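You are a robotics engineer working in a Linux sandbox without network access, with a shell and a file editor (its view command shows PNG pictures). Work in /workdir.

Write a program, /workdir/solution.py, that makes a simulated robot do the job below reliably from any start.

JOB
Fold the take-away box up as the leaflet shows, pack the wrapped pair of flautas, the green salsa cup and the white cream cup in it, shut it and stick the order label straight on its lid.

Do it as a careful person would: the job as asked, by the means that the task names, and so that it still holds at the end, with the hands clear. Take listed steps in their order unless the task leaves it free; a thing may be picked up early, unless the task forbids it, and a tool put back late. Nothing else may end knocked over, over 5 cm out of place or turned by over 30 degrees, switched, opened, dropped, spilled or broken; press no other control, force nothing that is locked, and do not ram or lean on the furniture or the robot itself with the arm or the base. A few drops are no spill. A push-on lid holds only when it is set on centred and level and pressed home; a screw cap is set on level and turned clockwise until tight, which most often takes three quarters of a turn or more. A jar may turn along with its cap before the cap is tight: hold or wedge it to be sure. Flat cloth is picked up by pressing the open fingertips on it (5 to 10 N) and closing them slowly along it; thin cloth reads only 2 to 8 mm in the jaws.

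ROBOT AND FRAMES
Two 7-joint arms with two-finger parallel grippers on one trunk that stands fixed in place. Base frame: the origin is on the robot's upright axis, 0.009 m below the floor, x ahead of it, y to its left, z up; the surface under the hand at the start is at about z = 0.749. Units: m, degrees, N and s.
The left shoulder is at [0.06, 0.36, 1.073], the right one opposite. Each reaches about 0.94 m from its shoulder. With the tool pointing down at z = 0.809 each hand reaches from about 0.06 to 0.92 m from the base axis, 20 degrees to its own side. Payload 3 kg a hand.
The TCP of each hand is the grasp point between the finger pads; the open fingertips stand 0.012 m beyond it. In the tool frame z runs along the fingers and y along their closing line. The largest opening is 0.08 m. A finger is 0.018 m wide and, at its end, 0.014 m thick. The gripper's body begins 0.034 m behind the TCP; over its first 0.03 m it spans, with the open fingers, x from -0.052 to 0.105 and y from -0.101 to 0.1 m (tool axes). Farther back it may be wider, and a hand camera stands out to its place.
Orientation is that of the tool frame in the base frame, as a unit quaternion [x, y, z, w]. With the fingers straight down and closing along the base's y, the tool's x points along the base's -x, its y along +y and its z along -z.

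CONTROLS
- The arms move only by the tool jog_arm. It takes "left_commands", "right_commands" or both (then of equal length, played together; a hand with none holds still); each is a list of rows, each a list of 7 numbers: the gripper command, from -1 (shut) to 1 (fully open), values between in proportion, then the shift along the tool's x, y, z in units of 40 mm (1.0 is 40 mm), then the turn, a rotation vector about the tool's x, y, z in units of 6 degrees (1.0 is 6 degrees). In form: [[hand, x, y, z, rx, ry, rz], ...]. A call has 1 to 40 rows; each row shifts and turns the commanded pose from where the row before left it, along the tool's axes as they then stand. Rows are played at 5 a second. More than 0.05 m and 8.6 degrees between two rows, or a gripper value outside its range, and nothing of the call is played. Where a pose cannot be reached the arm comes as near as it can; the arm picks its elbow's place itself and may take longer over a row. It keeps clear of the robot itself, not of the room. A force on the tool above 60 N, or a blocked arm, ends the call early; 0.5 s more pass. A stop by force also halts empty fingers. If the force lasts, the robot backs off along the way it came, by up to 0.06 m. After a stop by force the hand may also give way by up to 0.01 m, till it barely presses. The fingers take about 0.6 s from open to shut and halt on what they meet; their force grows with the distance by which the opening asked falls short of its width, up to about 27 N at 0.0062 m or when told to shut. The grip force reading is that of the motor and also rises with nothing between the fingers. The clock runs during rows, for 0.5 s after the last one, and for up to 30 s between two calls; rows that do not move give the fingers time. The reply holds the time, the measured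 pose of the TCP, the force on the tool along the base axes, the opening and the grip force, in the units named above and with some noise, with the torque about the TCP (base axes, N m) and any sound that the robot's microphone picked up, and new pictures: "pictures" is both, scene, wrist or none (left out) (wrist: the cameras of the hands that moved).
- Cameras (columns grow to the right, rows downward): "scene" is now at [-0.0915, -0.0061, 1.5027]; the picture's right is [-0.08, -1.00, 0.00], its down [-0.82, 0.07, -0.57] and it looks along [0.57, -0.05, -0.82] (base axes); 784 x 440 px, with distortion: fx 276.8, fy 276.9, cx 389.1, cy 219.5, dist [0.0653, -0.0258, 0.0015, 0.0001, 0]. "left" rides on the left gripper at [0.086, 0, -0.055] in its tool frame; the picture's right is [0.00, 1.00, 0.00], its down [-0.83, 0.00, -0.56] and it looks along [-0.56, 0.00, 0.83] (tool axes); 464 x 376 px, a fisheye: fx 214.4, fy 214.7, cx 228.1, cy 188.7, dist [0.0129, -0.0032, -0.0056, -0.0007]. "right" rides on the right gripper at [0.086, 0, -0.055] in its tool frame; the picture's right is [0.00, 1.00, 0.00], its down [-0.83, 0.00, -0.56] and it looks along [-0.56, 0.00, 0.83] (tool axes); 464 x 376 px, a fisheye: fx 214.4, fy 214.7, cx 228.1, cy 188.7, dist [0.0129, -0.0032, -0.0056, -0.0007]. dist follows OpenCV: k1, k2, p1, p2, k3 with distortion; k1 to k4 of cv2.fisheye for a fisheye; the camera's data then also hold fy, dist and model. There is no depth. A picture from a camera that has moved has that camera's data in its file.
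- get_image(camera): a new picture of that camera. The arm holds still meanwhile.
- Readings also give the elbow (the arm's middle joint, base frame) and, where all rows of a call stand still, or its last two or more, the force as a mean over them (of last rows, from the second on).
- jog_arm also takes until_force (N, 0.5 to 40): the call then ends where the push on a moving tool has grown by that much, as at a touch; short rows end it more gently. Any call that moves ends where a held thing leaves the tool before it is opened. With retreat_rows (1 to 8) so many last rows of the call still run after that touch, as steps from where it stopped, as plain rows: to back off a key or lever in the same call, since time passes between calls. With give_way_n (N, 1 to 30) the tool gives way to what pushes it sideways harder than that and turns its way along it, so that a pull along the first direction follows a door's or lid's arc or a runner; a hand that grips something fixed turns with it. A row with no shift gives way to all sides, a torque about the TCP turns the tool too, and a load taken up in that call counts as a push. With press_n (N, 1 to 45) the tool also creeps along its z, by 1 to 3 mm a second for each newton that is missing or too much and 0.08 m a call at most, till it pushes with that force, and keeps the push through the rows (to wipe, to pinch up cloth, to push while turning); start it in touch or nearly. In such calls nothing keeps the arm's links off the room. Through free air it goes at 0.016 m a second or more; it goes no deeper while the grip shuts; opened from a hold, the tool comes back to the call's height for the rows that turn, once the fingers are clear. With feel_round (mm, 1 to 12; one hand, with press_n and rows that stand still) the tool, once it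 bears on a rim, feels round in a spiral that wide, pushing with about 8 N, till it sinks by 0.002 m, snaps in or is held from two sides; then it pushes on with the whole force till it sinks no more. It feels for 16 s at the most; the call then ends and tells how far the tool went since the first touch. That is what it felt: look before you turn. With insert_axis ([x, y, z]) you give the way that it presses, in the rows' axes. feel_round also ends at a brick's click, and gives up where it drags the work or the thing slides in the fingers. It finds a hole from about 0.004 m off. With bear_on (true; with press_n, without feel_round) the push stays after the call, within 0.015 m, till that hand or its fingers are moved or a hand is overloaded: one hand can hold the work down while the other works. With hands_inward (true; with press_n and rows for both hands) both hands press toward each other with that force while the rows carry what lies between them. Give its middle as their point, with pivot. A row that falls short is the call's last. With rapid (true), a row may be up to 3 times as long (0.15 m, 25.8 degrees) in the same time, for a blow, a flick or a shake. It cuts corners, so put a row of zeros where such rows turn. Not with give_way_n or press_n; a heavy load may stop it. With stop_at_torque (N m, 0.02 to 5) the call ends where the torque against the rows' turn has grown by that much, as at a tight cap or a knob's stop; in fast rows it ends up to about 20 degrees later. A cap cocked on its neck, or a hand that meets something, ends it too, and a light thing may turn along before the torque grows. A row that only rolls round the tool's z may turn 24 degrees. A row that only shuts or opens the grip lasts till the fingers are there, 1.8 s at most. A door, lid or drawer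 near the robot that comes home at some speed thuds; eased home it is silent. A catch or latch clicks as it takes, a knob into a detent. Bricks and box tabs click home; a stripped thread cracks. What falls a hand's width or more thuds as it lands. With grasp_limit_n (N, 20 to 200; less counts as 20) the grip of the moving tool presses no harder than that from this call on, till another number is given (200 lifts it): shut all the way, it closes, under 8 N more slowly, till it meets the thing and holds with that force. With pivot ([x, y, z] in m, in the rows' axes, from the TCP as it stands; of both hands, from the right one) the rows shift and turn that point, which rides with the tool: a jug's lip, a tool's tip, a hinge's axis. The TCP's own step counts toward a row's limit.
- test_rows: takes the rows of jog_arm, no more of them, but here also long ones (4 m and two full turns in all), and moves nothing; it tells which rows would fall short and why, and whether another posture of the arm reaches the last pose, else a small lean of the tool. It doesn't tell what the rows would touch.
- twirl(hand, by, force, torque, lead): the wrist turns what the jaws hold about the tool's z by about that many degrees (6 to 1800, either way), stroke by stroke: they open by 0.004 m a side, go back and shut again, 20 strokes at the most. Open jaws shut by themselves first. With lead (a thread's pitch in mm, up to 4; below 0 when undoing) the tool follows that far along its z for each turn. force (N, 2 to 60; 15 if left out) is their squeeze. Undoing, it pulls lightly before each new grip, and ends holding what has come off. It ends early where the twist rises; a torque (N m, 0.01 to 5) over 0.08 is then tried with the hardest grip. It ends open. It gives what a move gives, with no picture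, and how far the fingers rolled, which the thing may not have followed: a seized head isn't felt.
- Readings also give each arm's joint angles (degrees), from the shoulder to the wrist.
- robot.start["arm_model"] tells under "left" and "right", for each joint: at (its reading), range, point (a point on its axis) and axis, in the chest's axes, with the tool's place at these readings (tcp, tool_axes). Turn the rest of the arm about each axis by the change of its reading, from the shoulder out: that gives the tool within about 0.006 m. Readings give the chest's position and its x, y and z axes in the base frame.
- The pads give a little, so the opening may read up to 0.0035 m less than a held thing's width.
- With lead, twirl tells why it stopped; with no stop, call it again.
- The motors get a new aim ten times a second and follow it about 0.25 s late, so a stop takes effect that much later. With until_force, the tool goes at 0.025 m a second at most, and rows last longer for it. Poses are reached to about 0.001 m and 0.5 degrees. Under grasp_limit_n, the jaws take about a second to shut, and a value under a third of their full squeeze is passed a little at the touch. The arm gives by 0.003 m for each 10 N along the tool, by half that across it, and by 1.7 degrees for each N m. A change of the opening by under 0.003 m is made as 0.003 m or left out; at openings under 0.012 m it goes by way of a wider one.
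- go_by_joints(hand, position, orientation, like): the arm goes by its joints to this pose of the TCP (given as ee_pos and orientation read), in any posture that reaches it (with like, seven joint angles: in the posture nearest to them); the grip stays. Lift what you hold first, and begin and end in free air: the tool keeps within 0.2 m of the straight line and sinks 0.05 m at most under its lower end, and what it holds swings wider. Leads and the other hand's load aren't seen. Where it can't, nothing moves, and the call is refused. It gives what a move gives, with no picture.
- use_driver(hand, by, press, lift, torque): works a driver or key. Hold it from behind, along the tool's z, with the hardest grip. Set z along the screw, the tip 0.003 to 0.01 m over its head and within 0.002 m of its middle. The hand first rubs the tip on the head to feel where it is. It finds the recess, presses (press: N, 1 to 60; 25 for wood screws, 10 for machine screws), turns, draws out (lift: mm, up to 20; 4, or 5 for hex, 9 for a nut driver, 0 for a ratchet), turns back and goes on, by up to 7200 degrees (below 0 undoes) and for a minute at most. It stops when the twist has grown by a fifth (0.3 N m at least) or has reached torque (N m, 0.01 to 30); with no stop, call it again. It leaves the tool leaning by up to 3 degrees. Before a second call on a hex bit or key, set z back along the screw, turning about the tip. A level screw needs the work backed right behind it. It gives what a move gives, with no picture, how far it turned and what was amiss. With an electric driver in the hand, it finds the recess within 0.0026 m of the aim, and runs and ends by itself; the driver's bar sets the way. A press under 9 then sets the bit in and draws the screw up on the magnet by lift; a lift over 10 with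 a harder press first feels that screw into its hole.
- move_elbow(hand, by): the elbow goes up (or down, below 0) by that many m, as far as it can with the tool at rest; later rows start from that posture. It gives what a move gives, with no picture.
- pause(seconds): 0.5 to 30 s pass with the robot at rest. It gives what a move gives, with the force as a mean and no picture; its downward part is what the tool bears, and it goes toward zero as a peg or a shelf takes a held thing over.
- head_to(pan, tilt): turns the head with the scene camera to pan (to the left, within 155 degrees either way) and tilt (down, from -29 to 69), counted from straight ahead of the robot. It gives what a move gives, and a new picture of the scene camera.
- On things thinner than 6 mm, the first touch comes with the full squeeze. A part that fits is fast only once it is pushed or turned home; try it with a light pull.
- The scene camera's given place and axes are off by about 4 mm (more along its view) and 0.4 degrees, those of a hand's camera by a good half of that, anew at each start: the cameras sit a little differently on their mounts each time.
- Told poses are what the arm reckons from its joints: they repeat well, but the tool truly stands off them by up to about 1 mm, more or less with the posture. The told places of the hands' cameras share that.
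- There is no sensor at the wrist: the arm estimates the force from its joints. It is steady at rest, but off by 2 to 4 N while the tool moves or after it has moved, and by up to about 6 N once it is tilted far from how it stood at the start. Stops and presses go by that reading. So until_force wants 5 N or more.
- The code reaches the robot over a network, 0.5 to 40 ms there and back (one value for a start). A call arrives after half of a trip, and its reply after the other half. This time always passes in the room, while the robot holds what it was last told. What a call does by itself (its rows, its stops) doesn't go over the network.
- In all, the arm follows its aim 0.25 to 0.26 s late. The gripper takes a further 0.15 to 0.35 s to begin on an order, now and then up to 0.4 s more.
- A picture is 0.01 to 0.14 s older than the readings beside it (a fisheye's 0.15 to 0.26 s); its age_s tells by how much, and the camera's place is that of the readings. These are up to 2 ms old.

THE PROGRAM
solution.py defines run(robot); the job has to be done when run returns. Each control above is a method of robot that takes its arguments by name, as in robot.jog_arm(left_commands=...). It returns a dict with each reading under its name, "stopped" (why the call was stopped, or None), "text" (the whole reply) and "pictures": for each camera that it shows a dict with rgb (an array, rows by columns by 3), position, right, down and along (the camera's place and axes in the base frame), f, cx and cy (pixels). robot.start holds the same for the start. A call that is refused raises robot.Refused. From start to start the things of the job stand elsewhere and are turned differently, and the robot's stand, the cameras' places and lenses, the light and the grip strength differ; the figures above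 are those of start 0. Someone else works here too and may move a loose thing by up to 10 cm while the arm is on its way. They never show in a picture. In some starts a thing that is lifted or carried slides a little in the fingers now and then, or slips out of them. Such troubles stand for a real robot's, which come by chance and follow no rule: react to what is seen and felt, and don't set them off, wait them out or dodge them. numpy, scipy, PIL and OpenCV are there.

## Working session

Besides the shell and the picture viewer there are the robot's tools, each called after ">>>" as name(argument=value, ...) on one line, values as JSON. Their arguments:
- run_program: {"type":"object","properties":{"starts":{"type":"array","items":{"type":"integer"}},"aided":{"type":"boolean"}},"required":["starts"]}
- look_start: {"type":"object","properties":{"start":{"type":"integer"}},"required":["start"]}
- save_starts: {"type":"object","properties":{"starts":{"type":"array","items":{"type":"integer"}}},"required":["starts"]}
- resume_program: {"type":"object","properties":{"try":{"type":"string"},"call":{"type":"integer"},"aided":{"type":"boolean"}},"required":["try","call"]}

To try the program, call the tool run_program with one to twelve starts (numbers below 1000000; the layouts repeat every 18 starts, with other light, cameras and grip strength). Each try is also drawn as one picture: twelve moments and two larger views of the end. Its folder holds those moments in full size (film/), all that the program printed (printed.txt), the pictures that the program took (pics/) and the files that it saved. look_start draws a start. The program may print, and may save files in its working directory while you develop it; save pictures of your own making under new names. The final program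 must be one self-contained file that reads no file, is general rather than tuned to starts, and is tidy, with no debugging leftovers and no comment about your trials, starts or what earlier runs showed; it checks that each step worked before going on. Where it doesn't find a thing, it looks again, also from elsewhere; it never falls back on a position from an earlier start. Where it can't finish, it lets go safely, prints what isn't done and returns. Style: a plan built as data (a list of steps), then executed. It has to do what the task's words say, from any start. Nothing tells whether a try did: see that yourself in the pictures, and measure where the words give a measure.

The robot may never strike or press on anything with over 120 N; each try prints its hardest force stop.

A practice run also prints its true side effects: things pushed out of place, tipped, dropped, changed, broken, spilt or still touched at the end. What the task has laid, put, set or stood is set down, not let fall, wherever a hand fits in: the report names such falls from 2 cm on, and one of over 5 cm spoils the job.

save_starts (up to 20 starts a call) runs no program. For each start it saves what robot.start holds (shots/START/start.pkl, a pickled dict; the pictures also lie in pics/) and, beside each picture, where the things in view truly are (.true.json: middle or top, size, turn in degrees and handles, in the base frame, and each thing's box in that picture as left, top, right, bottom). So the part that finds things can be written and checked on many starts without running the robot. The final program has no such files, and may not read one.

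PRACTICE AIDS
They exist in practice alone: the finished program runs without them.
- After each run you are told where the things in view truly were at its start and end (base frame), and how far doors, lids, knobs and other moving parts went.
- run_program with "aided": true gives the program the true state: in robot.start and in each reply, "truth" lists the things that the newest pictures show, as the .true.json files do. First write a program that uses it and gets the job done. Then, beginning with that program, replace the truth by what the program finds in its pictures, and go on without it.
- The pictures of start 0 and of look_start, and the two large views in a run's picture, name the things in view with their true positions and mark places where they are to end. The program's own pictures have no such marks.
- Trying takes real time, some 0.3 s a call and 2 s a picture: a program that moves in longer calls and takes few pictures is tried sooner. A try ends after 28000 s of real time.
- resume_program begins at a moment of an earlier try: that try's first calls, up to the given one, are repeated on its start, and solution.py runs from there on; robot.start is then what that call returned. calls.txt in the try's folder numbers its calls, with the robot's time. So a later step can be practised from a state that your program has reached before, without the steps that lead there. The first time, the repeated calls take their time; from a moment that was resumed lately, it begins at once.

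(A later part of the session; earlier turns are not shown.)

```bash
cd /workdir && sed -n 1,400p src/g_job.py
```

```text
# ---------------------------------------------------------------- the work

Load = namedtuple('Load', 'grip spot')


def both(*aims):
    return {side: list(aims) for side in NAME}


def need(condition, trouble):
    if not condition:
        raise Trouble(trouble)


class Job:
    """The steps of the job. Each raises Trouble where it did not work."""

    def __init__(self, robot):
        self.robot = robot
        self.arms = Arms(robot)
        self.eyes = Eyes(robot, self.arms)
        self.gauge_views, self.edge, self.work_x = [], None, None
        self.holder = None  # the side whose hand holds the box
        self.astride = False  # whether the left hand holds the lid
        self.load = None  # the food in the left hand
        self.cup_width = None
        self.slips = 0  # how many times the food at hand slid out of the fingers
        self.label_slip = 0, 0  # how far the held label lies ahead and is turned

    def move(self, paths, frame=None, **options):
        return self.arms.move({side: [aim.on(side) for aim in aims] for side, aims in paths.items()},
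                              frame or self.eyes.box, **options)

    def hand(self, side, frame=None):
        return lambda *aims, **options: self.move({side: aims}, frame, **options)

    def stand_by(self, side, *aims):
        """Takes a free hand through open air to where it waits or looks."""
        self.hand(side)(*aims)
        self.arms.untwist(side)

    def here(self, side):
        """The hand's aim in the box frame, written for the right hand."""
        aim, box = self.arms.aim[side], self.eyes.box
        return Aim(box.from_base(aim.at((0, 0, 0))), rz(-box.yaw) @ aim.attitude, aim.opening).on(side)

    def see_box(self, sides, *loose):
        """Measures the box with the cameras of these free hands; where that fails, again from higher up."""
        cameras = [NAME[side] for side in sides]
        try:
            return self.eyes.find_box(self.eyes.look(*cameras), *loose)
        except Trouble:
            aims = {side: self.arms.aim[side] for side in sides}
            self.arms.move({side: [aim.but((0, 0, 80))] for side, aim in aims.items()}, speed=120)
            views = self.eyes.look(*cameras, 'scene')
            return self.eyes.find_box(views, *loose)

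    def box_moved(self, sides, *loose):
        """Checks that the box still stands where it was, and follows it if not."""
        known = self.eyes.box
        if self.see_box(sides, *loose) > 6:
            return True
        self.eyes.box = known
        return False

    def search(self, side, places, height, find, what):
        """Looks down on one place after the other, till find gives something for the views and the place."""
        for place in places:
            self.arms.move({side: [looking_at(side, place, self.eyes.box.origin[2] + height)]})
            self.arms.untwist(side)
            found = find(self.eyes.look(NAME[side]), place)
            if found is not None:
                return found
        raise Trouble(f'the {what} is not to be seen')

    def holds(self, side, least, most, what):
        """Checks a grip by its width, and limits its force till the hand opens again."""
        need(least < self.arms.width(side) < most, f'the {NAME[side]} hand does not hold {what}')
        if self.arms.squeeze(side) > HOLDING_FORCE + 3:
            self.hand(side)(self.here(side), grasp_limit_n=HOLDING_FORCE)

    def pinch(self, side, aim, what):
        """Grips a single card. The jaws first set it straight, since a plain shut halts on slanted card."""
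        for openings in ((3.2,), (12, 4.2), (12, 3.2)):
            for opening in openings:
                self.hand(side)(aim.but(opening=opening), wait=4)
            self.hand(side)(aim.but(opening=0), wait=1)
            if self.arms.width(side) < 3.6:
                break
        self.holds(side, 1.5, 5, what)

    def roomy_place(self, x, left_reach, right_reach, y=-20.0):
        """The box's frame at that x, as near y as the board and the label feeder allow."""
        board, feeder = rim(self.eyes.board), rim(self.eyes.label.to_base(FEEDER))
        most = np.min(board[:, 1] - np.interp(board[:, 0] - x, *left_reach))
        least = np.max(feeder[:, 1] + np.interp(feeder[:, 0] - x, *right_reach))
        spare = np.clip((most - least) / 2, 0, 15)
        return Frame(x, min(max(y, least + spare), most - spare), self.eyes.box.origin[2], 0)

    def carry(self, side, left_reach, right_reach):
        """Takes the held box to where the next work has room. It is lifted a little, or its contents would wander."""
        hand, grip = self.hand(side), self.here(side)
        hand(grip.but((0, 0, 2.5)))
        self.eyes.box = self.roomy_place(self.work_x, left_reach, right_reach)
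        hand(grip.but((0, 0, 2.5)), speed=60)
        hand(grip)
        self.holds(side, 7, 12, 'the side wall')

    def back_off(self):
        """The hands that don't hold the box draw back along their fingers and rise."""
        self.astride, clear = False, (self.eyes.box.origin[2] if self.eyes.box else 0) + 150
        for side in NAME:
            aim = self.arms.aim[side]
            if side != self.holder and aim.place[2] < clear:
                out = aim.but(back=50)
                self.arms.move({side: [out, out.but((0, 0, max(clear - out.place[2], 0)))]}, speed=80)

    def give_up(self):
        """Sets down what is carried, opens the hands and takes them clear."""
        if self.load:
            self.back_off()
            hand, grip = self.hand(LEFT, self.load.spot), self.load.grip
            self.hand(LEFT)(self.here(LEFT).but((0, 0, 40)), speed=100)
            hand(upright(0, 0, 180, grip), upright(0, 0, 40, grip), speed=100)
            hand(upright(0, 0, 2, grip), speed=15, until_force=6)
        self.holder = self.load = None
        self.arms.move({side: [aim.but(opening=min(self.arms.width(side) + 20, 80))] for side, aim in self.arms.aim.items()},
                       wait=4)
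        self.back_off()

    # ---- the flat blank

    def survey(self):
        """Finds the blank, the board, the label and the table's edge, and gauges the hand cameras on the blank."""
        eyes = self.eyes
        views = eyes.views_in(self.robot.start)
        for pan in (20, -20):
            if eyes.find_blank(views):
                break
            reply = self.robot.head_to(pan=pan, tilt=55)
            views += eyes.views_in(reply)
        need(eyes.box or eyes.find_blank(views), 'the flat box is not to be seen')
        scene = [view for view in views if view.camera == 'scene']
        middle = Frame(*eyes.box.to_base((60, 0, 0)), 0)
        over = {LEFT: middle.to_base((-30, 380, BOARD)), RIGHT: middle.to_base((-30, -380, FEEDER_HEIGHT))}
        board, label = eyes.find_board(scene, over[LEFT], 300), eyes.find_label(scene, over[RIGHT], 260)
        over = {LEFT: over[LEFT] if board is None else board.mean(0), RIGHT: label.origin if label else over[RIGHT]}
        self.arms.move({side: [looking_at(side, over[side], middle.origin[2] + 220)] for side in NAME})
        close = eyes.look('left', 'right')
        self.gauge_views = [view for view in views if view.camera != 'scene'] + close
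        for aim in (upright(-40, -190, 260, 80, 90), upright(20, -150, 170, 80, 170)):
            self.move(both(aim), middle)
            self.gauge_views += eyes.look('left', 'right')
        eyes.gauge(self.gauge_views, 15)

        table = eyes.box.origin[2]
        self.edge = find_table_edge(scene + self.gauge_views[4:], table) or find_table_edge(self.gauge_views, table)
        need(self.edge, "the table's edge is not to be seen")
        over[LEFT][2], over[RIGHT][2] = table + BOARD, table + FEEDER_HEIGHT
        eyes.board, eyes.label = eyes.find_board(close[:1], over[LEFT]), eyes.find_label(close[1:], over[RIGHT])
        if eyes.board is None:
            eyes.board = self.search(LEFT, round_about(over[LEFT]), 240, eyes.find_board, 'board')
        eyes.label = eyes.label or self.search(RIGHT, round_about(over[RIGHT]), 200, eyes.find_label, 'label')
        eyes.food = dict.fromkeys((FLAUTAS, SALSA, CREAM), Frame(*eyes.board.mean(0), 0))

    def slide_to_edge(self):
        """The hands, set into notches of the blank, slide it till its front wall overhangs the table."""
        def corners(*poses):
            return {side: [(in_corner(-side, *pose) if turned_right else in_gap(*pose)).but((0, 0, lift[side]))
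                           for pose in poses] for side in NAME}

        eyes, lift = self.eyes, dict.fromkeys(NAME, 0.0)
        turned_right = eyes.box.yaw < -12
        self.move(corners((130, 10)))
        self.see_box(NAME)
        for _ in range(4):
            self.move(corners((25, 10)))
            if self.see_box(NAME) < 5:
                break
            self.gauge_views = []
        self.move(corners((7, 10)), speed=60)
        need(self.move(corners((-10, 10)), speed=10, until_force=6), 'the table was not felt')
        self.move({side: [self.here(side).but((0, 0, -1.5))] for side in NAME}, wait=1)
        touch = {side: self.arms.measured(side).at((-9, 0, 0))[2] for side in NAME}
        eyes.box.origin[2] = table = np.mean(list(touch.values()))
        if self.gauge_views:
            eyes.gauge(self.gauge_views, 0.2)
        self.gauge_views, eyes.box.origin[2] = [], table
        lift = {side: touch[side] - table for side in NAME}
        self.move(corners((0.5, 10), (0.5, 1)), speed=30)

        goal = eyes.box
        for _ in range(3):
            goal = self.roomy_place(goal.origin[0] + 102 - self.edge.from_base(goal.origin)[0], FLAP_SWEEP, FLAP_SWEEP)
        goal.yaw, self.work_x = self.edge.yaw, np.clip(450, goal.origin[0] + 5, goal.origin[0] + 95)
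        way = np.linspace([*eyes.box.origin, eyes.box.yaw], [*goal.origin, goal.yaw], 11)[1:]
        self.arms.move({side: [Frame(*pose).aim(aims[0].on(side)) for pose in way]
                        for side, aims in corners((0.5, 1)).items()}, speed=50)
        eyes.box = goal
        self.move(corners((1, 6), (130, 6)), speed=100)
        self.see_box(NAME)
        miss = *goal.from_base(eyes.box.origin)[:2], eyes.box.yaw - goal.yaw
        need(np.all(np.abs(miss) < (8, 16, 4)), 'the flat box did not follow to the table edge')

    def take_front_wall(self):
        left, right = self.hand(LEFT), self.hand(RIGHT)
        clear = under_front_edge(0, 10, radius=192)
        self.move({RIGHT: [ON_BACK_WALL.but((0, -60, 100)), ON_BACK_WALL.but((0, 0, 10))],
                   LEFT: [upright(-60, -130, 110, 80, 90), clear.but((0, 0, 30))]})
        right(ON_BACK_WALL.but((0, 0, -7)), speed=30)
        left(clear, under_front_edge(0, 10), speed=40)
        left(*[under_front_edge(*pose) for pose in ((2, 16), (5, 25), (10, 35), (20, 38, 4), (30, 38, 7.5), (42, 36, 10))],
             speed=100)
        left(round_front_wall(54, 54, 80), speed=80)
        self.pinch(LEFT, round_front_wall(54, 54), 'the front wall')
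        self.holder = LEFT
        right(ON_BACK_WALL.but((0, 0, 10)), ON_BACK_WALL.but((60, -200, 160)))

    def bend_back_wall(self):
        """Tips the floor over the back crease, while the right hand keeps the blank's far end from sliding away."""
        def held(tilt, slope, up=0, share=1.0):
            return round_front_wall(tilt, slope).but((-share * nearer, 0, up))

        def pin(z, v=-62):
            return Aim((275 - nearer, v, z), rx(35) @ rz(-90), 0, (-9, 0, 0))

        left, right = self.hand(LEFT), self.hand(RIGHT)
        ahead, across = self.eyes.box.to_base((275, 37, 0))[:2] - SHOULDER[LEFT]
        nearer = np.clip(ahead - np.sqrt(max(730 ** 2 - across ** 2, 0)), 0, 125)  # keeps the wrist within reach
        self.stand_by(RIGHT, pin(130, -260))
        left(held(58, 68, 18, 0), held(67, 84, 18), held(72, 98, 5), speed=130)
        right(pin(70), pin(12), speed=180)
        right(pin(-1), speed=25)
        left(held(85, 100, 3), held(100, 108, 3), held(114, 116, 2), speed=80)
        right(pin(60), pin(130, -260), speed=180)
        left(held(124, 118, 1), held(136, 120), speed=80, wait=10)
        self.arms.move({RIGHT: [looking_at(RIGHT, self.eyes.box.to_base((60, -360, 0)), self.eyes.box.origin[2] + 200)]})
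        left(held(115, 100, 2), held(95, 81, 3), held(75, 62, 2), held(60, 54, 1), speed=130)
        # A steep floor locks on the table when it is pushed, so it is lowered before it slides back.
        left(*[held(*pose) for pose in ((48, 58, 1), (36, 64, 1), (27, 69, 2),
                                        (20, 73, 4, 0), (10, 80, 3, 0), (0, 90, 4, 0))], speed=100)
        self.eyes.box = self.roomy_place(self.work_x, FLAT_FLAP, WALL_WORK)
        self.move({LEFT: [held(0, 90, 4, 0)], RIGHT: [ASIDE]}, speed=120)
        self.holds(LEFT, 1.5, 5, 'the front wall')
        self.eyes.creases.update(front=90, back=60)
        self.see_box([RIGHT], 'back')
        need(self.eyes.creases['back'] > 45, 'the back wall does not stay up')

    def hold_front_wall(self):
        """The right hand keeps the wall up while the left one grips anew, leaning out of the way."""
        left, right, grip = self.hand(LEFT), self.hand(RIGHT), HOLDS[RIGHT][0]
        helping = round_front_wall(0, 90, 30, v=-80, out=30)
        right(helping.but(back=70))
        right(helping, speed=80)
        self.pinch(RIGHT, helping, 'the front wall')
        left(self.here(LEFT).but(opening=14), wait=2)
        left(grip.but(opening=14))
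        self.pinch(LEFT, grip.but((0, 0, 1)), 'the front wall')
        right(helping, wait=3)
        self.move({RIGHT: [helping.but(back=70), ASIDE], LEFT: [grip.but((0, 0, -1))]})
        self.arms.untwist(RIGHT)
        self.see_box([RIGHT], 'back')

    # ---- the sides

    def fold_ears(self, side):
        hand = self.hand(side)
        hand(at_ear(-88, -145, 140, 35), at_ear(-88, -135, 90, 35))
        hand(at_ear(-88, -135, 38, 35), speed=80)
        hand(at_ear(-55, -127, 38, 40), at_ear(-32, -106, 38, 40), at_ear(-28, -80, 38, 45, 0, -10), speed=100)
        hand(at_ear(-28, -135, 38, 45), at_ear(-10, -170, 45, 30, 80), at_ear(108, -165, 45, 35, 80, 0, 40), speed=150)
        hand(at_ear(108, -136, 36, 35, 80, 0, 40), speed=100)
        hand(at_ear(55, -128, 38, 40, 80, 5, 40), at_ear(36, -108, 38, 48, 80, 10, 40), speed=100)
        hand(at_ear(25, -106, 38, 52, 50, 0, 25), wait=2)
        hand(at_ear(25, -68, 33, 57, 50, 0, 25), speed=60, wait=12)
        hand(at_ear(25, -135, 38, 45, 50, 0, 25), speed=60)
        self.stand_by(side, at_ear(-10, -180, 70, 40, 80), ASIDE)
        ears = [f'{NAME[side]} front ear', f'{NAME[side]} back ear']
        self.eyes.creases.update(dict.fromkeys(ears, 75))
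        self.see_box([side], 'back', *ears)
        need(all(self.eyes.creases[ear] > 45 for ear in ears), 'an ear does not stay in')

    def raise_side(self, side):
        """The other hand tilts the box, so that this one gets round the flat side flap and bends it up."""
        def tilted(aim):
            return aim.turned(rx(-tilt), (0, edge, 0))

        hand, (_, edge, tilt) = self.hand(side), HOLDS[side]
        grip = self.here(-side)
        self.stand_by(side, ASIDE)
        self.hand(-side)(tilted(grip.on(LEFT)).on(LEFT), speed=60)
        hand(tilted(astride_side(-245, 40, 37)), tilted(astride_side(-245, -16, 37)), speed=160)
        hand(*map(tilted, (astride_side(-217, -14, 40), astride_side(-214, 0, 42),
                           round_side_flap(12, 25, 46, 50), round_side_flap(14, 30, 46))), speed=70)
        hand(tilted(round_side_flap(14, 30)), wait=2)
        self.move({side: [round_side_flap(40, 20)], -side: [grip]}, speed=60)
        hand(round_side_flap(58, 12), round_side_flap(75, 8), round_side_flap(90, 3), speed=80, wait=6)
        hand(astride_side(-100, 100, 25), speed=35)
        hand(astride_side(-72, 96, 45), astride_side(-60, 82, 55), speed=80, wait=6)
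        hand(astride_side(-150, 110, 55), *CLEAR_OF_SIDE[side], speed=150)
        outer, top = f'{NAME[side]} outer', f'{NAME[side]} top'
        self.eyes.creases.update({outer: 50, top: 35})
        self.box_moved([side], 'back', outer, top)
        need(self.eyes.creases[outer] > 25, 'the side wall does not stay up')

    def lock_first_side(self):
        """The far finger pulls the back wall upright; the side wall, pressed against its edge, keeps it so."""
        hand = self.hand(RIGHT)
        hand(at_side_wall(20, -200, 66, 39, 80), at_side_wall(20, -170, 28, 46, 80), speed=80)
        hand(at_side_wall(20, -142, 29, 52, 80, 3), at_side_wall(20, -128, 41, 59, 80, 6),
             at_side_wall(20, -103, 49, 66, 80, 11), at_side_wall(-18, -102, 50, 66, 80, 10), speed=60)
        hand(at_side_wall(-19, -91, 50, 66, 80, 4), at_side_wall(-18, -93, 50, 60, 80, -9), speed=20)
        hand(at_side_wall(-18, -93, 50, 50, 46, -9), speed=30, ease=True, wait=1)
        hand(at_side_wall(-18, -93, 50, 45, 46, -10, 40), astride_side(-93, 50, 45), speed=40)
        self.arms.lift_elbow(RIGHT, 32)
        hand(astride_side(-93, 50, 28), astride_side(-93, 49, 12), astride_side(-93, 46, 2), speed=40)
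        self.seat_tabs(RIGHT, -93.5)

    def lock_second_side(self):
        """The right hand holds the finished side till this one stands upright between the left jaws."""
        hand, other, grip = self.hand(LEFT), self.hand(RIGHT), self.here(RIGHT)
        hand(astride_side(-250, 58, 25), astride_side(-200, 58, 32), astride_side(-160, 58, 45), speed=80)
        hand(astride_side(-130, 50, 45), astride_side(-100, 50, 45), astride_side(-100, 37, 38), speed=40)
        other(grip.but(opening=36), wait=3)
        other(Aim((-20, -100, 75), rx(15), 36), ASIDE, speed=100)
        self.holder = None
        hand(astride_side(-100, 38, 20), speed=30)
        self.seat_tabs(LEFT, -100)

    def seat_tabs(self, side, v):
        """Folds the inner wall down against the outer one and presses its tabs into the floor."""
        def pads(lean, width, z=28):
            return astride_side(v + 18 * sin(lean), z, lean, width)

        def push(aim, by):
            """The arm pushes the harder, the farther its aim lies below the hand."""
            height = self.arms.measured(side).place[2] - self.eyes.box.origin[2]
            hand(aim.but((0, 0, height - by - aim.place[2])), speed=25, wait=2)

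        hand, locked = self.hand(side), self.arms.clicks + 2
        tight, loose = pads(-3.5, 10, 12).but(opening=8), pads(-2, 12).but(opening=13)
        hand(astride_side(v, 36, 3, 42), pads(0, 29, 25), speed=25, ease=True)
        for _ in range(3):
            # The tabs catch on the floor; the hand's turn back toward upright lifts them over it.
            hand(pads(-4, 28, 27), pads(-8, 27), pads(-8, 17), speed=15, ease=True, wait=1)
            hand(pads(-8, 13).but(opening=8), wait=3)
            hand(*[pads(*pose).but(opening=8) for pose in ((-6.5, 12), (-5, 11), (-3.5, 10))], wait=3)
            if self.arms.width(side) > 10.5:
                hand(*[pads(lean, 10).but(opening=8) for lean in (-1, 2, 5, 5, 1, -3.5)], wait=2)
            if self.arms.width(side) < 11:
                hand(tight, speed=15, wait=1)
                push(tight, 13)
                # A second push, with a looser pinch, seats the tabs. The fingers open only under a light load.
                light = 5 if self.arms.clicks < locked else 0
                for aim, by in ((tight, light), (loose, light), (loose, 9), (loose, 0)):
                    push(aim, by)
            hand(pads(0, 24, 25), speed=30, ease=True, wait=1)
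            if self.arms.clicks >= locked:
                break
        need(self.arms.clicks >= locked, f'the {NAME[side]} tabs did not click in')
        self.eyes.creases.update({f'{NAME[side]} {part}': 90 for part in ('front ear', 'back ear', 'outer', 'top', 'inner')},
                                 back=89)

    def change_hands(self):
        left, right, grip = self.hand(LEFT), self.hand(RIGHT), HOLDS[LEFT][0]
        along = self.here(RIGHT).place[0] - grip.place[0]
        right(grip.but((along, 0, 0), opening=20), grip.but(opening=20), speed=60)
        right(grip, wait=3)
        self.holds(RIGHT, 7, 12, 'the side wall')
        self.holder, free = RIGHT, self.here(LEFT).but(opening=50)
        left(free, wait=2)
        left(free.but(back=70), free.but((0, -50, 20), back=70))
        self.eyes.box = self.roomy_place(self.work_x, OVER_BOARD, WALL_GRIP)
        right(grip, speed=60)
        self.holds(RIGHT, 7, 12, 'the side wall')

    def turn_left_arm(self):
        """Brings the free arm into the posture in which it reaches in from the side."""
        self.arms.lift_elbow(LEFT, 90)
        self.arms.settle_arm(LEFT, self.eyes.box.aim(at_ear(-88, -145, 140, 35).on(LEFT)), [10, 0, 8, 155, 90, 30, 15])
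        self.see_box([LEFT], 'lid')

    # ---- the lid

    def clamp(self, side):
        hand, grip = self.hand(side), round_side_wall(28)
        self.see_box(NAME, 'lid')
        hand(grip.but((0, -70, 100)), grip.but((0, 0, 60)))
        need(not self.box_moved(NAME), 'the box has been moved')
        hand(grip, speed=60)
        hand(grip.but(opening=0), wait=3)
        self.holds(side, 7, 12, 'the side wall')
        self.holder = side

    def unclamp(self, side):
        hand, free = self.hand(side), self.here(side).but(opening=26)
        self.holder = None
        hand(free, wait=3)
```

View /workdir/runs/190_start164/film.png

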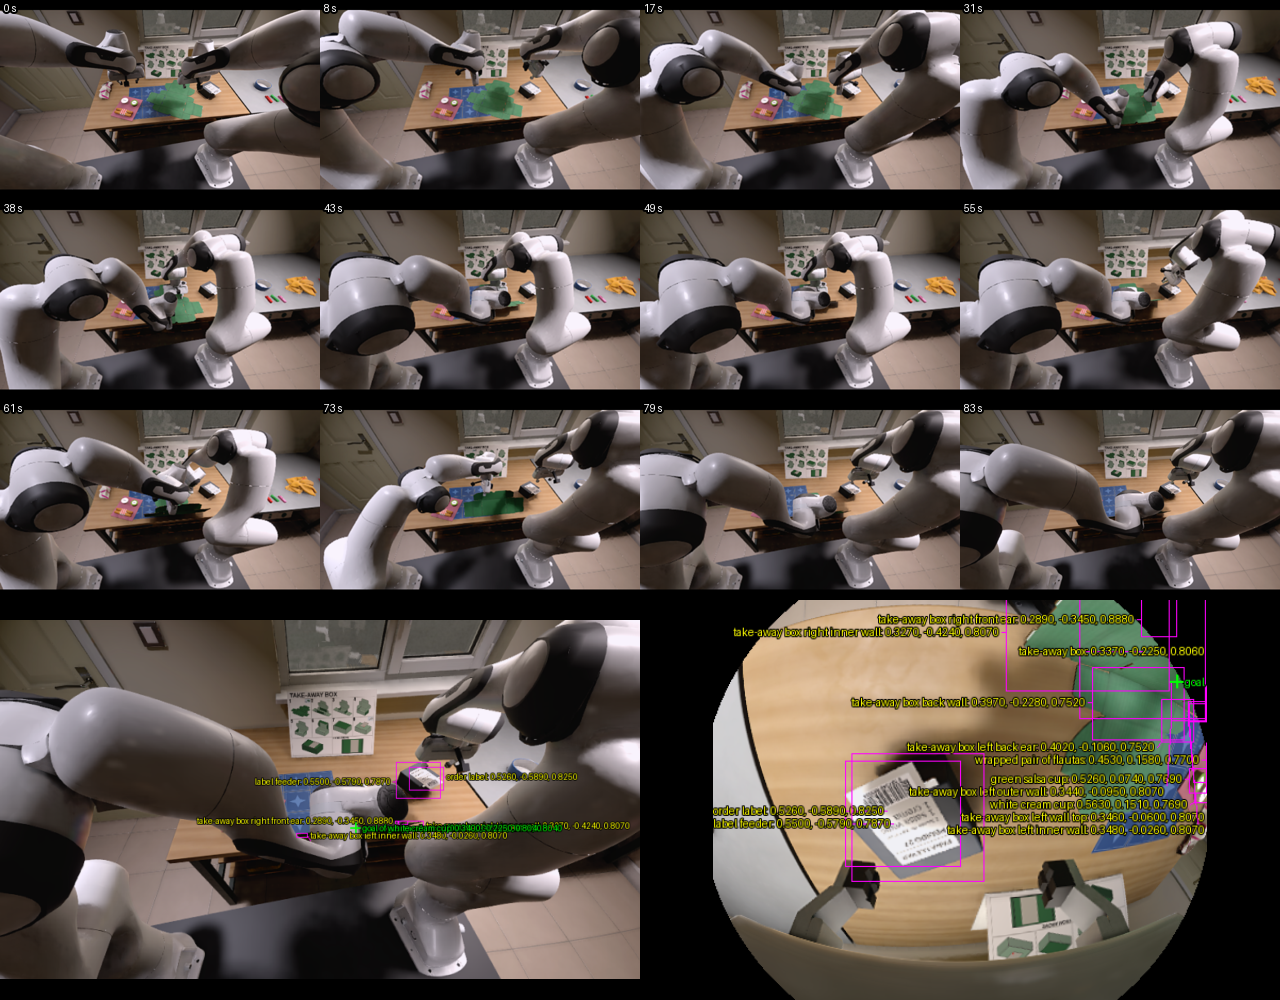

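```bash
cd /workdir && cat src/b_motion.py && cat dev/build.py | head -80 && cat dev/sl.sh
```

```text
# ---------------------------------------------------------------- poses and motion

LEFT, RIGHT = 1, -1
NAME = {LEFT: 'left', RIGHT: 'right'}
SHOULDER = {LEFT: np.array([60.0, 360.0]), RIGHT: np.array([60.0, -360.0])}
TIP = 12.0
HOLDING_FORCE, NO_LIMIT = 35, 200
DOWN = np.diag([-1.0, 1.0, -1.0])
MIRROR = np.diag([1.0, -1.0, 1.0])


class Trouble(Exception):
    """A step did not go as planned."""


def sin(angle):
    return np.sin(np.radians(angle))


def cos(angle):
    return np.cos(np.radians(angle))


def wrap(angle, period=360.0):
    return (angle + period / 2) % period - period / 2


def rx(a):
    return np.array([[1, 0, 0], [0, cos(a), -sin(a)], [0, sin(a), cos(a)]])


def ry(a):
    return np.array([[cos(a), 0, sin(a)], [0, 1, 0], [-sin(a), 0, cos(a)]])


def rz(a):
    return np.array([[cos(a), -sin(a), 0], [sin(a), cos(a), 0], [0, 0, 1]])


def turn_between(a, b):
    """The rotation vector, in a's axes, that turns a into b."""
    return Rotation.from_matrix(a.T @ b).as_rotvec(degrees=True)


class Aim:
    """A place for a point of the hand, with the hand's attitude and opening.

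    The attitude is the turn from the upright hand that has its camera toward -x.
    The point is given in tool axes from the middle between the fingertips.
    """

    def __init__(self, place, attitude, opening=0.0, point=(0, 0, 0)):
        self.place = np.array(place, float)
        self.attitude = attitude
        self.opening = opening
        self.point = np.array(point, float)

    @property
    def axes(self):
        return self.attitude @ DOWN

    def at(self, point):
        return self.place + self.axes @ (np.array(point, float) - self.point)

    def but(self, shift=(0, 0, 0), back=0.0, opening=None):
        """The same aim, shifted, drawn back along the fingers or opened otherwise."""
        return Aim(self.place + shift - back * self.axes[:, 2], self.attitude,
                   self.opening if opening is None else opening, self.point)

    def turned(self, turn, about):
        return Aim(turn @ (self.place - about) + about, turn @ self.attitude, self.opening, self.point)

    def on(self, side):
        """This aim, written for the right side, on the given side."""
        if side == RIGHT:
            return self
        return Aim(MIRROR @ self.place, MIRROR @ self.attitude @ MIRROR, self.opening, MIRROR @ self.point)


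class Frame:
    """An upright frame on the table."""

    def __init__(self, x, y, z, yaw):
        self.origin = np.array([x, y, z], float)
        self.yaw = float(yaw)

    def to_base(self, points):
        return np.asarray(points, float) @ rz(self.yaw).T + self.origin

    def from_base(self, points):
        return (np.asarray(points, float) - self.origin) @ rz(self.yaw)

    def gap(self, other):
        """How far a point 60 mm from the origin may move on the way to the other frame."""
        return np.linalg.norm(self.origin - other.origin) + 60 * abs(sin(self.yaw - other.yaw))

    def aim(self, aim):
        return Aim(self.to_base(aim.place), rz(self.yaw) @ aim.attitude, aim.opening, aim.point)


BASE = Frame(0, 0, 0, 0)


def lean_and_yaw(attitude, side):
    """Splits an attitude into a lean and a yaw within the wrist's range on that side."""
    up = attitude[:, 2]
    axis = np.array([-up[1], up[0], 0.0])
    lean = axis * np.arctan2(np.hypot(*up[:2]), up[2]) / max(np.hypot(*up[:2]), 1e-9)
    rest = Rotation.from_rotvec(-lean).as_matrix() @ attitude
    return lean, wrap(np.degrees(np.arctan2(rest[1, 0], rest[0, 0])) + 45 * side) - 45 * side


def row(start, end):
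    """The jog row that leads from one aim to the next."""
    shift = (end.at((0, 0, -TIP)) - start.at((0, 0, -TIP))) @ start.axes
    return [end.opening / 40 - 1, *(shift / 40), *(turn_between(start.axes, end.axes) / 6)]


def between(side, start, end, count, ease=False):
    """So many evenly spaced aims from start to end. With ease the opening changes evenly too."""
    (lean0, yaw0), (lean1, yaw1) = lean_and_yaw(start.attitude, side), lean_and_yaw(end.attitude, side)
    origin, opening = start.at(end.point), start.opening if ease else end.opening
    return [Aim(origin + share * (end.place - origin),
                Rotation.from_rotvec(lean0 + share * (lean1 - lean0)).as_matrix() @ rz(yaw0 + share * (yaw1 - yaw0)),
                opening + share * (end.opening - opening), end.point) for share in np.arange(1, count + 1) / count]


def row_count(side, start, end, speed, ease):
    way = max(np.linalg.norm(end.place - start.at(end.point)), ease * abs(end.opening - start.opening))
    count = max(1, int(np.ceil(way / (speed / 5))))
    while True:
        aims = [start] + between(side, start, end, count)
        rows = np.array([row(a, b) for a, b in zip(aims, aims[1:])])
        if np.linalg.norm(rows[:, 1:4], axis=1).max() < 1.15 and np.linalg.norm(rows[:, 4:], axis=1).max() < 1.35:
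            return count
        count += 1


class Arms:
    """Plays lists of aims as rows, and keeps the commanded poses and the last readings."""

    def __init__(self, robot):
        self.robot = robot
        self.reading = robot.start
        self.clicks = 0
        self.aim = {side: self.measured(side, min(self.width(side), 80.0)) for side in NAME}

    def measured(self, side, opening=None):
        axes = Rotation.from_quat(self.reading[NAME[side] + '_orientation']).as_matrix()
        place = 1000 * np.array(self.reading[NAME[side] + '_ee_pos']) + TIP * axes[:, 2]
        return Aim(place, axes @ DOWN, self.aim[side].opening if opening is None else opening)

    def width(self, side):
        return 1000 * self.reading[NAME[side] + '_gripper_width']

    def squeeze(self, side):
        return self.reading[NAME[side] + '_grasp_force']

    def force(self, side):
        return np.array(self.reading.get(NAME[side] + '_mean force', self.reading[NAME[side] + '_force']))

    def take(self, reply):
        """Keeps a reply's readings and tells why its call was stopped, if it was."""
        self.reading = reply
        self.clicks += sum(line.count('click') for line in reply['text'].splitlines() if line.startswith('heard'))
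        return reply['stopped']

    def rest(self, seconds):
        self.take(self.robot.pause(seconds=seconds))

    def steps(self, paths, speed, ease=False):
        """One aim a row for each hand, so that the hands pass their aims in step."""
        paths = {side: [self.aim[side]] + path for side, path in paths.items()}
        steps = {side: [] for side in paths}
        for i in range(max(map(len, paths.values())) - 1):
            legs = {side: (path[min(i, len(path) - 1)], path[min(i + 1, len(path) - 1)]) for side, path in paths.items()}
            count = max(row_count(side, *leg, speed, ease) for side, leg in legs.items())
            for side, leg in legs.items():
                steps[side] += between(side, *leg, count, ease)
        if ease:  # the fingers lag behind the arm, so they get their orders a row early
            steps = {side: [a.but(opening=b.opening) for a, b in zip(aims, aims[1:] + aims[-1:])]
                     for side, aims in steps.items()}
        return steps

    def arrive(self, side, aims):
        """Notes the commanded pose. Rows are relative, so it is taken from the readings where it may have strayed."""
        aim, now = aims[-1], self.measured(side, aims[-1].opening)
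        way, miss = (np.linalg.norm(now.place - other.at((0, 0, 0))) for other in (self.aim[side], aim))
        fell_short = re.search(NAME[side] + ' hand out of reach', self.reading['text'])
        free = np.linalg.norm(self.force(side)) < 6
        strayed = miss > 1.2 or np.linalg.norm(turn_between(aim.axes, now.axes)) > 0.8
        self.aim[side] = now if strayed and (free and way > 80 or fell_short and (free or miss > 8)) else aim

    def move(self, paths, frame=BASE, speed=240.0, wait=0, ease=False, **options):
        """Leads the hands through their lists of aims. Tells whether a touch ended it.

        After a jolt the hands go on once, slowly and feeling for an obstacle. They also go on where a thing is reported
        as lost, which card that slides between open fingers is too: the grips are checked by their width.
        """
        steps = self.steps({side: [frame.aim(aim) for aim in path] for side, path in paths.items()}, speed, ease)
        steps = {side: aims + aims[-1:] * wait for side, aims in steps.items()}
        seeks_touch, jolted = 'until_force' in options, False
        if all(aims[0].opening for aims in steps.values()):
            options['grasp_limit_n'] = NO_LIMIT
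        while any(steps.values()):
            commands = {NAME[side] + '_commands': [row(a, b) for a, b in zip([self.aim[side]] + aims, aims[:40])]
                        for side, aims in steps.items()}
            stop = self.take(self.robot.jog_arm(**commands, **options))
            if not stop:
                for side, aims in steps.items():
                    self.arrive(side, aims[:40])
                steps = {side: aims[40:] for side, aims in steps.items()}
                continue
            asked, self.aim = self.aim, {side: self.measured(side, min(self.width(side), 80.0)) for side in NAME}
            for side in NAME:
                self.aim[side].opening = steps.get(side, [asked[side]])[-1].opening
            if seeks_touch and 'as much as was asked' in stop:
                return True
            if 'passed its limit' in stop and not (jolted or seeks_touch):
                jolted, options['until_force'] = True, 40
            elif 'left the tool' not in stop:
                raise Trouble(stop)
            done = int(re.search(r'row (\d+)', stop).group(1)) if 'row ' in stop else 40
            rest = {side: steps[side][done:] or steps[side][-1:] if side in steps else [asked[side]] for side in NAME}
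            steps = self.steps(rest, 25.0 if jolted else max(speed, 60.0))
        return False

    def settle_arm(self, side, aim, like):
        """Takes the hand to an aim by the arm's joints, into a posture like the given one."""
        stop = self.take(self.robot.go_by_joints(
            hand=NAME[side], position=(aim.at((0, 0, -TIP)) / 1000).tolist(),
            orientation=Rotation.from_matrix(aim.axes).as_quat().tolist(), like=like))
        self.aim[side] = self.measured(side)
        if stop:
            raise Trouble(stop)

    def untwist(self, side):
        """Swings a free arm's elbow back into the upright plane; left alone it wanders into a joint's limit."""
        for _ in range(2):
            shoulder, lift, twist, *rest = map(float, self.reading[NAME[side] + '_joint angles'])
            if abs(twist) > 20:
                with suppress(self.robot.Refused):
                    self.settle_arm(side, self.aim[side], [shoulder + twist, lift, 0.0, *rest])

    def lift_elbow(self, side, twist):
        """Raises an elbow that has swung aside by more than that twist of the upper arm. The hand stays where it is."""
        for _ in range(3):
            if abs(self.reading[NAME[side] + '_joint angles'][2]) > twist:
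                self.take(self.robot.move_elbow(hand=NAME[side], by=0.1))
"""usage: build.py [last=N] [from=RUN:STEP] [verbose=a-b,c] [trust=box,food,label]"""
import sys,glob,base64,pickle
o=dict(a.split('=') for a in sys.argv[1:]); first=0; st=''
if 'from' in o:
    r,first=o['from'].split(':'); first=int(first); d=sorted(glob.glob('/workdir/runs/'+r+'*'))[0]; b=open(d+'/state%02d.pkl'%first,'rb').read(); st=base64.b64encode(b).decode(); print('resume',d.split('/')[-1],'call',pickle.loads(b)[0])
vb=[i for p in o.get('verbose','').split(',') if p for i in range(int(p.split('-')[0]),int(p.split('-')[-1])+1)]
src=''.join(open(f).read() for f in sorted(glob.glob('/workdir/src/*.py')))+open('/workdir/dev/tail2.py').read()
src+='\nFIRST, LAST, VERBOSE, TRUST, STATE = %r\n'%((first,int(o.get('last',99)),vb,o.get('trust','box,food,label').split(','),st),)
open('/workdir/solution.py','w').write(src+(open(o['exp']).read() if 'exp' in o else ''))
cat runs/$1*/log.txt | sed 's/ flaut\[.*//; s/ salsa\[.*cream/ c/; s/ y-*[0-9]* t0$//; s/ .LW=8[0-9]//g; s/ BW=9[01]//; s/ ROW=89.6//' | grep -v "^  File\|^    [a-zA-Z]\|\^\^\|~~" | cut -c1-200
```

```bash
cd /workdir && cat src/f_aims.py && cat src/c_box.py
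```

```text
# ---------------------------------------------------------------- places for the hands
# They lie in the box frame and are written for the right hand; the left one takes them mirrored.

ASIDE = Aim((-20, -205, 170), rx(25), 80)
ON_BACK_WALL = Aim((95, -38, CARD), ry(38), 80, (-9, 0, 0))
LID_TOP = 65.5
CUP_ROW = -21  # the cups stand clear of the flautas and leave the tuck flap room at the front wall
NEAR_HOLD = (0, 45, 0)  # the lid is pushed close to the other hand, or the box would turn about it

# How far the work reaches out to a side at the height of the board or the feeder: v against u.
FLAP_SWEEP = ((-100, -80, 75, 130), (170, 252, 252, 170))
FLAT_FLAP = ((-72, -62, 62, 72), (160, 238, 238, 160))
WALL_WORK = ((-195, -25, 115, 175), (215, 330, 335, 225))
WING_WORK = ((-70, -50, 105, 125), (210, 330, 330, 210))
OVER_BOARD = ((-120, -30, 105, 140), (220, 275, 275, 220))
PACKING = ((-150, -80, 200, 260), (110, 200, 200, 110))
SHUT_BOX = ((-80, -70, 200, 210), (100, 118, 118, 100))
LABEL_WORK = ((-130, -95, 5, 40), (210, 415, 415, 210))
WALL_GRIP = ((-110, -90, 30, 50), (110, 235, 235, 110))


def in_corner(end, z, slack=0.0):
    """The shut fingers in the blank's corner between the side flap and its back (1) or front (-1) ear."""
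    return Aim((end * (75 + slack), -151 - slack, z), rx(-12) @ rz(90), 0, (-9, 0, 0))


def in_gap(z, slack=0.0):
    """The shut fingers in the blank's gap between the back ear and the wing."""
    return Aim((133.5 + 0.4 * slack, -130.5 - 1.1 * slack, z), rz(90))


def under_front_edge(rise, lean, inward=0, radius=184.5):
    """The near finger at the edge of the flat front wall, as it rises about the back crease."""
    return Aim((HALF_DEPTH - radius * cos(rise), -75, 1.3 + radius * sin(rise)),
               ry(-lean) @ rx(-inward) @ rz(90), 80, (0, 40, -10))


def round_front_wall(tilt, slope, opening=0, v=-75, out=-10):
    """The jaws round the front wall, with the floor tilted about the back crease and the wall at that slope."""
    return Aim((HALF_DEPTH - 123 * cos(tilt) - 40 * cos(slope), v, 1.3 + 123 * sin(tilt) + 40 * sin(slope)),
               ry(slope - 90) @ rx(out) @ rz(90), opening, (0, 0, -6))


def round_side_wall(opening, u=-40, z=32, pitch=-6):
    return Aim((u, -95, z), ry(pitch), opening)


def at_ear(u, v, z, lean, opening=0, turn=0, across=0):
    """The inner edge of the fingertips, reaching in from the side."""
    return Aim((u, v, z), rz(turn) @ rx(lean) @ rz(-90), opening, (9, across, 0))


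def at_side_wall(u, v, z, lean, opening=46, turn=0, roll=0):
    """The near finger's tip on the outside of the side wall."""
    return Aim((u, v, z), rz(turn) @ ry(-roll) @ rx(lean) @ rz(-90), opening, (9, -opening / 2, 0))


def on_side_wall(z):
    """The open fingers, lying across the top of the side wall."""
    return Aim((-2, -97, z), rx(62) @ rz(-90), 70, (-9, 0, -10))


def on_wall_top(z, out=0):
    """The lower edge of the nearly level fingertips, which leave the inside of the side wall free."""
    return Aim((-46, -94.5 - out, z), rx(82) @ rz(-90), 0, (-9, 0, 0))


def astride_side(v, z, lean, opening=46, u=-9):
    """The outer finger's pad, with the jaws across the side wall."""
    return Aim((u, v, z), rx(lean), opening, (0, -opening / 2, 0))


def round_side_flap(rise, bend, opening=8, depth=35):
    """The jaws loosely round the inner wall, with the outer wall risen and the flap bent by these angles."""
    slope = rise + bend
    return astride_side(-HALF_WIDTH - WALL * cos(rise) - depth * cos(slope) - 1.3 * sin(slope),
                        1.3 + WALL * sin(rise) + depth * sin(slope) - 1.3 * cos(slope), 96 - slope, opening, -5)


def at_wing(u, v, z=106):
    return Aim((u, v, z), rx(68) @ rz(90))


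def lid_point(lid, short=0.0, tuck=0.0, along=0.0, off=1.3):
    """A point so far off the card: on the lid, short of its front crease, or along the tuck flap."""
    def way(angle):
        return np.array([-sin(angle), 0, cos(angle)])

    return (62, 0, 64.3) + (119.5 - short) * way(lid) + along * way(lid + tuck) + off * way(lid + tuck - 90)


def round_tuck(lid, tuck, opening=0):
    return Aim(lid_point(lid, 0, tuck, 38, 0), ry(-lid - tuck) @ rx(12) @ rz(90), opening)


def behind_lid(lid):
    return Aim(lid_point(lid) + (0, -20, -14), ry(5), 60, (9, 0, 0))


def on_lid(lid, short, lean, opening):
    """The far finger on the outside of the lid."""
    return Aim(lid_point(lid, short) + NEAR_HOLD, ry(lean) @ rz(90), opening, (0, -opening / 2, 0))


def on_tuck(lid, tuck, along, opening, heel=0.0):
    """The near finger on the outside of the tuck flap."""
    return Aim(lid_point(lid, 0, tuck, along) + NEAR_HOLD, ry(10) @ rz(90), opening, (0, opening / 2 + heel, 0))


def astride_lid_crease(lid, tuck, short, along=45):
    """One finger on the lid and one on the tuck flap, so that they set both angles."""
    span = lid_point(lid, 0, tuck, along) - lid_point(lid, short)
    return on_lid(lid, short, np.degrees(np.arctan2(span[2], -span[0])), np.linalg.norm(span))


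def upright(u, v, z, opening, yaw=0):
    return Aim((u, v, z), rz(yaw), opening)


def looking_at(side, place, z):
    """In the base frame: the open hand over a place, or beyond it where that is too near the shoulder."""
    x, y = place[:2] - SHOULDER[side]
    return upright(*SHOULDER[side] + (max(x + 10, np.sqrt(max(350 ** 2 - y ** 2, 0))), y), z, 80)


def round_about(place, step=110):
    """A place, and four others around it."""
    return [np.add(place, (x * step, y * step, 0)) for x, y in ((0, 0), (1, 0), (0, 1), (-1, 0), (0, -1))]


def round_label(place, dip=0, roll=0, opening=0):
    """The jaws above and below the label's near right corner, coming from the right."""
    return Aim(place, ry(roll) @ rx(90 - dip), opening)


# The way astride the lid's crease: till the wings are in, over the front wall, and while the tuck flap goes in behind it.
LOWERING = ((12, 106, 48), (22, 106, 57), (34, 106, 64), (42, 106, 66))
EASING = ((46, 70, 50), (38, 68, 49), (38, 86, 56), (40, 104, 62))
BENDING = ((48, 113, 66), (54, 118, 66))
TUCKING = ((60, 118, 66, 45), (65, 117, 66, 41), (70, 113, 66, 33))
BESIDE_LID = Aim((70, -150, 215), rx(20) @ rz(90), 80)
OVER_LID = upright(70, -40, 200, 80, 180)
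CLEAR_OF_SIDE = {RIGHT: (astride_side(-175, 130, 45), at_side_wall(0, -215, 130, 38, 80)),
                 LEFT: (astride_side(-250, 125, 25),)}
# For the side being folded: the other hand's grip, and the edge and angle by which it tilts the box.
HOLDS = {RIGHT: (round_front_wall(0, 90, v=-80, out=27).but((0, 0, 1)), 230, 12),
         LEFT: (round_side_wall(0, -32, 27, 0), 99.6, 15)}

# ---------------------------------------------------------------- the box's cut

CARD = 2.6
HALF_DEPTH, HALF_WIDTH, WALL = 61.5, 98.3, 63.0


def cut_pattern():
    """The panels of the flat blank: name -> (parent, point on the crease, crease axis, outline)."""
    def both_sides(half):
        return half + [(u, -v) for u, v in reversed(half)]

    def both_ends(half):
        return half + [(-u, v) for u, v in reversed(half)]

    panels = {
        'floor': (None, None, None, both_sides([(-61.5, 98.3), (61.5, 98.3)])),
        'front': ('floor', (-61.5, 0), (0, 1), both_sides([(-114.5, 3), (-118, 8), (-124.5, 10), (-124.5, 95), (-61.5, 95)])),
        'back': ('floor', (61.5, 0), (0, -1), both_sides([(61.5, 95), (124.5, 95)])),
        'lid': ('back', (124.5, 0), (0, -1), both_sides([(124.5, 87), (244, 87)])),
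        'tuck': ('lid', (244, 0), (0, -1), both_sides([(244, 81), (284, 81), (294, 76), (300, 65)])),
    }
    ear = [(63.5, 95), (63.5, 150), (105, 150), (119, 127), (121, 95)]
    wing = [(127.5, 87), (131, 100), (137, 110), (147, 120), (160, 130), (177, 140), (218, 140), (237, 87)]
    for side, name in NAME.items():
        for panel, parent, crease, outline in (
                ('front ear', 'front', 95, [(-u, v) for u, v in ear]),
                ('back ear', 'back', 95, ear),
                ('wing', 'lid', 87, wing),
                ('outer', 'floor', 98.3, both_ends([(61.5, 98.3), (61.5, 161.3)])),
                ('top', name + ' outer', 161.3, both_ends([(58, 161.3), (58, 168)])),
                ('inner', name + ' top', 168, both_ends([(58, 168), (55.5, 227.5)]))):
            panels[f'{name} {panel}'] = (parent, (0, side * crease), (side, 0), [(u, side * v) for u, v in outline])
    return panels


PANELS = cut_pattern()


def folded(angles, skin=0.0):
    """The panels' outlines in the box frame, so far off the card's middle, with the creases bent by these angles."""
    placed, outlines = {}, []
    for name, (parent, crease, axis, outline) in PANELS.items():
        turn, shift = np.eye(3), np.array([0, 0, CARD / 2])
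        if parent:
            bend = ry(axis[1] * angles.get(name, 0)) if axis[1] else rx(axis[0] * angles.get(name, 0))
            turn, shift = placed[parent]
            turn, shift = turn @ bend, shift + turn @ (np.eye(3) - bend) @ (*crease, 0)
        placed[name] = turn, shift
        outlines.append(np.array(outline, float) @ turn[:, :2].T + shift + skin * turn[:, 2])
    return outlines
```

```bash
cd /workdir && cp solution.py tmp/solution_190.py && python dev/build.py last=3 verbose=3 trust= && cat dev/tail2.py | head -90
```

```text
# ---- dev only
import pickle, base64, copy, traceback
np.set_printoptions(precision=1, suppress=True, linewidth=200)
LOG = open('log.txt', 'w')
CUR = [0, '']
def log(*a): print(*a, file=LOG, flush=True)
def short(n): return ''.join(w[0] for w in n.split()[2:]).upper()
TRUE_NAME = {FLAUTAS: 'wrapped pair of flautas', SALSA: 'green salsa cup', CREAM: 'white cream cup'}
CREASE = {'front': 'FW', 'back': 'BW', 'lid': 'L', 'tuck': 'TF', **{f'{s} {p}': s[0].upper() + c for s in ('left', 'right') for p, c in
          (('front ear', 'FE'), ('back ear', 'BE'), ('wing', 'LW'), ('outer', 'OW'), ('top', 'WT'), ('inner', 'IW'))}}
class Spy:
    def __init__(s, r): s.r = r; s.n = 0; s.T = {}; s.all = {t['name']: t for t in r.start.get('truth', [])}; s.start = r.start; s.Refused = r.Refused; s.fake = type(r).__name__ == 'Fake'
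    def __getattr__(s, k):
        def f(**kw):
            s.n += 1; o = getattr(s.r, k)(**kw)
            if k == 'go_by_joints': log('   by joints', kw['hand'], fmt(o[kw['hand'] + '_joint angles']), o['stopped'])
            if k == 'get_image': s.T.update({t['name']: t for t in o.get('truth', [])}); s.all.update(s.T)
            return o
        return f
def fmt(a): return '[' + ' '.join('%.0f' % x for x in a) + ']'
def true_box(T, near):
    b = T.get('take-away box'); ang = {short(t['name']): t['now'] for t in T.values() if 'now' in t}
    F = None
    if b and b['tilt'] < 5: F = Frame(*1000 * np.array(b['centre'][:2]), near.origin[2], near.yaw + wrap(b['yaw'] + 90 - near.yaw, 180))
    for n, off in (('front wall', (-61.5, 0)), ('back wall', (61.5, 0)), ('right outer wall', (0, -98.3)), ('left outer wall', (0, 98.3))):
        t = T.get('take-away box ' + n)
        if t and not F and not b:
            yaw = near.yaw + wrap(np.degrees(np.arctan2(t['axis'][1], t['axis'][0])) - near.yaw, 90)
            F = Frame(*(1000 * np.array(t['pivot'][:2]) - rz(yaw)[:2, :2] @ off), near.origin[2], yaw)
    l = T.get('take-away box lid')
    if F and l and 'BW' not in ang:
        d = F.from_base(1000 * np.array(l['pivot'])); ang['BW'] = np.degrees(np.arctan2(d[2] - 1.3, d[0] - 61.5))
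    for n in ('left', 'right'):
        e = T.get('take-away box %s back ear' % n)
        if F and e and 'BW' not in ang:
            d = F.from_base(1000 * np.array(e['centre'])); ang['BW'] = np.degrees(np.arctan2(d[2] - 1.3, d[0] - 61.5) - np.arctan2(27.5 * sin(e['now']), 30.7))
    return F, ang
def state_line(T, F):
    if F is None: return ''
    G, ang = true_box(T, F); b = T.get('take-away box'); o = []
    if b: o.append('box%s y%.0f t%s' % (fmt(F.from_base(1000 * np.array(b['centre']))), wrap(b['yaw'] + 90 - F.yaw, 180), b['tilt']))
    elif G: o.append('box~%s y%.0f' % (fmt(F.from_base(G.origin)[:2]), G.yaw - F.yaw))
    o += sorted('%s=%.0f' % kv for kv in ang.items() if abs(kv[1]) > 1.5 and (abs(kv[1] - 90) > 1.5 or kv[0] in ('BW', 'L')))
    if 'shut' in CUR[1]: o.append('ROW=%.1f' % ang.get('ROW', 0))
    for h in 'LR':
        if h + 'WT' in ang and h + 'IW' in ang and 'lock' in CUR[1] and (h == 'L') == ('left' in CUR[1]):
            a = np.cumsum([ang.get(h + 'OW', 90), ang[h + 'WT'], ang[h + 'IW']]); o.append('tab[%.1f %.1f]' % (98.3 + cos(a) @ (63, 6.7, 62.5), 1.3 + sin(a) @ (63, 6.7, 62.5)))
    for k, n in (*TRUE_NAME.items(), ('label', 'order label')):
        t = T.get(n)
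        if t and (np.abs(F.from_base(1000 * np.array(t['centre']))[1]) < 120 or t['tilt'] > 3): o.append('%s%s y%.0f t%s' % (k[:5], fmt(F.from_base(1000 * np.array(t['centre']))), wrap(t['yaw'] + 90 - F.yaw, 180), t['tilt']))
    return ' '.join(o)
def run(robot):
    spy = Spy(robot); job = Job(spy); A, E = job.arms, job.eyes; cur = CUR; looks = []
    if spy.fake: A.squeeze = lambda s: 2; globals()["need"] = lambda *a: None; E.find_held_flautas = lambda *a: 0; E.find_lid = lambda *a: 0
    move0, look0, box0, food0, label0, fitl0, gauge0 = A.move, E.look, E.find_box, E.find_food, E.find_label, E.fit_label, E.gauge
    def move(paths, frame=BASE, **kw):
        try: return move0(paths, frame, **kw)
        finally:
            known = ('stops so far', 't:', 'left_', 'right_', 'chest', 'head', 'left joints', 'right joints')
            ex = ' | '.join(l[:200] for l in A.reading['text'].split('\n') if l and not l.startswith(known))
            ex = re.sub(r'the force on the tool changed by as much.*', 'TOUCH', ex); o = []
            for h, p in paths.items():
                a = frame.aim(p[-1]); m = A.measured(h); d = frame.from_base(m.at(a.point)) - p[-1].place; f = A.force(h) @ rz(frame.yaw)
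                o.append('%s%s%s w%.1f%s%s' % (NAME[h][0].upper(), fmt(p[-1].place), ' d' + fmt(d) if np.abs(d).max() > 1.6 else '', A.width(h), ' g%.0f' % A.reading[NAME[h] + '_grasp_force'] if A.reading[NAME[h] + '_grasp_force'] > 2 and A.width(h) > 4 else '', ' F' + fmt(f) if np.abs(f).max() > 5 else ''))
                print(h, list(m.place), Rotation.from_matrix(m.axes).as_quat().tolist(), list(A.reading[NAME[h] + '_joint angles']), file=open('joints.txt', 'a'))
            st = ''
            if cur[0] in VERBOSE and not spy.fake:
                spy.T = {}; spy.get_image(camera=NAME[h]); 'shut' in CUR[1] and spy.get_image(camera='right'); st = ':: ' + ('FR' + fmt(A.force(RIGHT)) + ' ') * ('shut' in CUR[1]) + state_line(spy.T, E.box)
            log(' t%.0f' % A.reading['t'], ' '.join(o), ex, st)
    def look(*c):
        spy.T = {}
        if spy.fake: return []
        V = look0(*c); log('   look', len(looks), *c, state_line(spy.T, E.box))
        looks.append(1); hands = {n: vars(A.measured(h, A.width(h))) for h, n in NAME.items()}
        pickle.dump(dict(step=cur[:], pics={v.camera: v.lens for v in V}, hands=hands, T=spy.T, mounts=E.mounts, box=E.box and vars(E.box), creases=E.creases), open('look%03d.pkl' % (len(looks) - 1), 'wb'))
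        return V
    def find_box(V, *loose, **kw):
        if spy.fake: E.creases.update({n: E.creases.get(n, 0) for n in loose}); return 0
        old = E.box; oldc = dict(E.creases); G, ang = true_box(spy.T, old)
        try: r = box0(V, *loose, **kw)
        except Trouble as e:
            log('   SIGHT FAILED', e); r = 0
            if 'box' not in TRUST: raise
        log('   box', fmt([*E.box.origin[:2], E.box.yaw]), 'moved %.0f' % r, 'err %s' % np.r_[G.from_base(E.box.origin)[:2], E.box.yaw - G.yaw] if G else '', ' '.join('%s %.0f/%.0f' % (CREASE[n], E.creases.get(n, 0), ang.get(CREASE[n], np.nan)) for n in loose))
        if 'box' in TRUST:
            E.creases.update({n: ang.get(CREASE[n], oldc.get(n, 0)) for n in loose})
            if not G: E.box = old; r = 0
            elif G.gap(E.box) > 2: E.box = G; r = G.gap(old)
```

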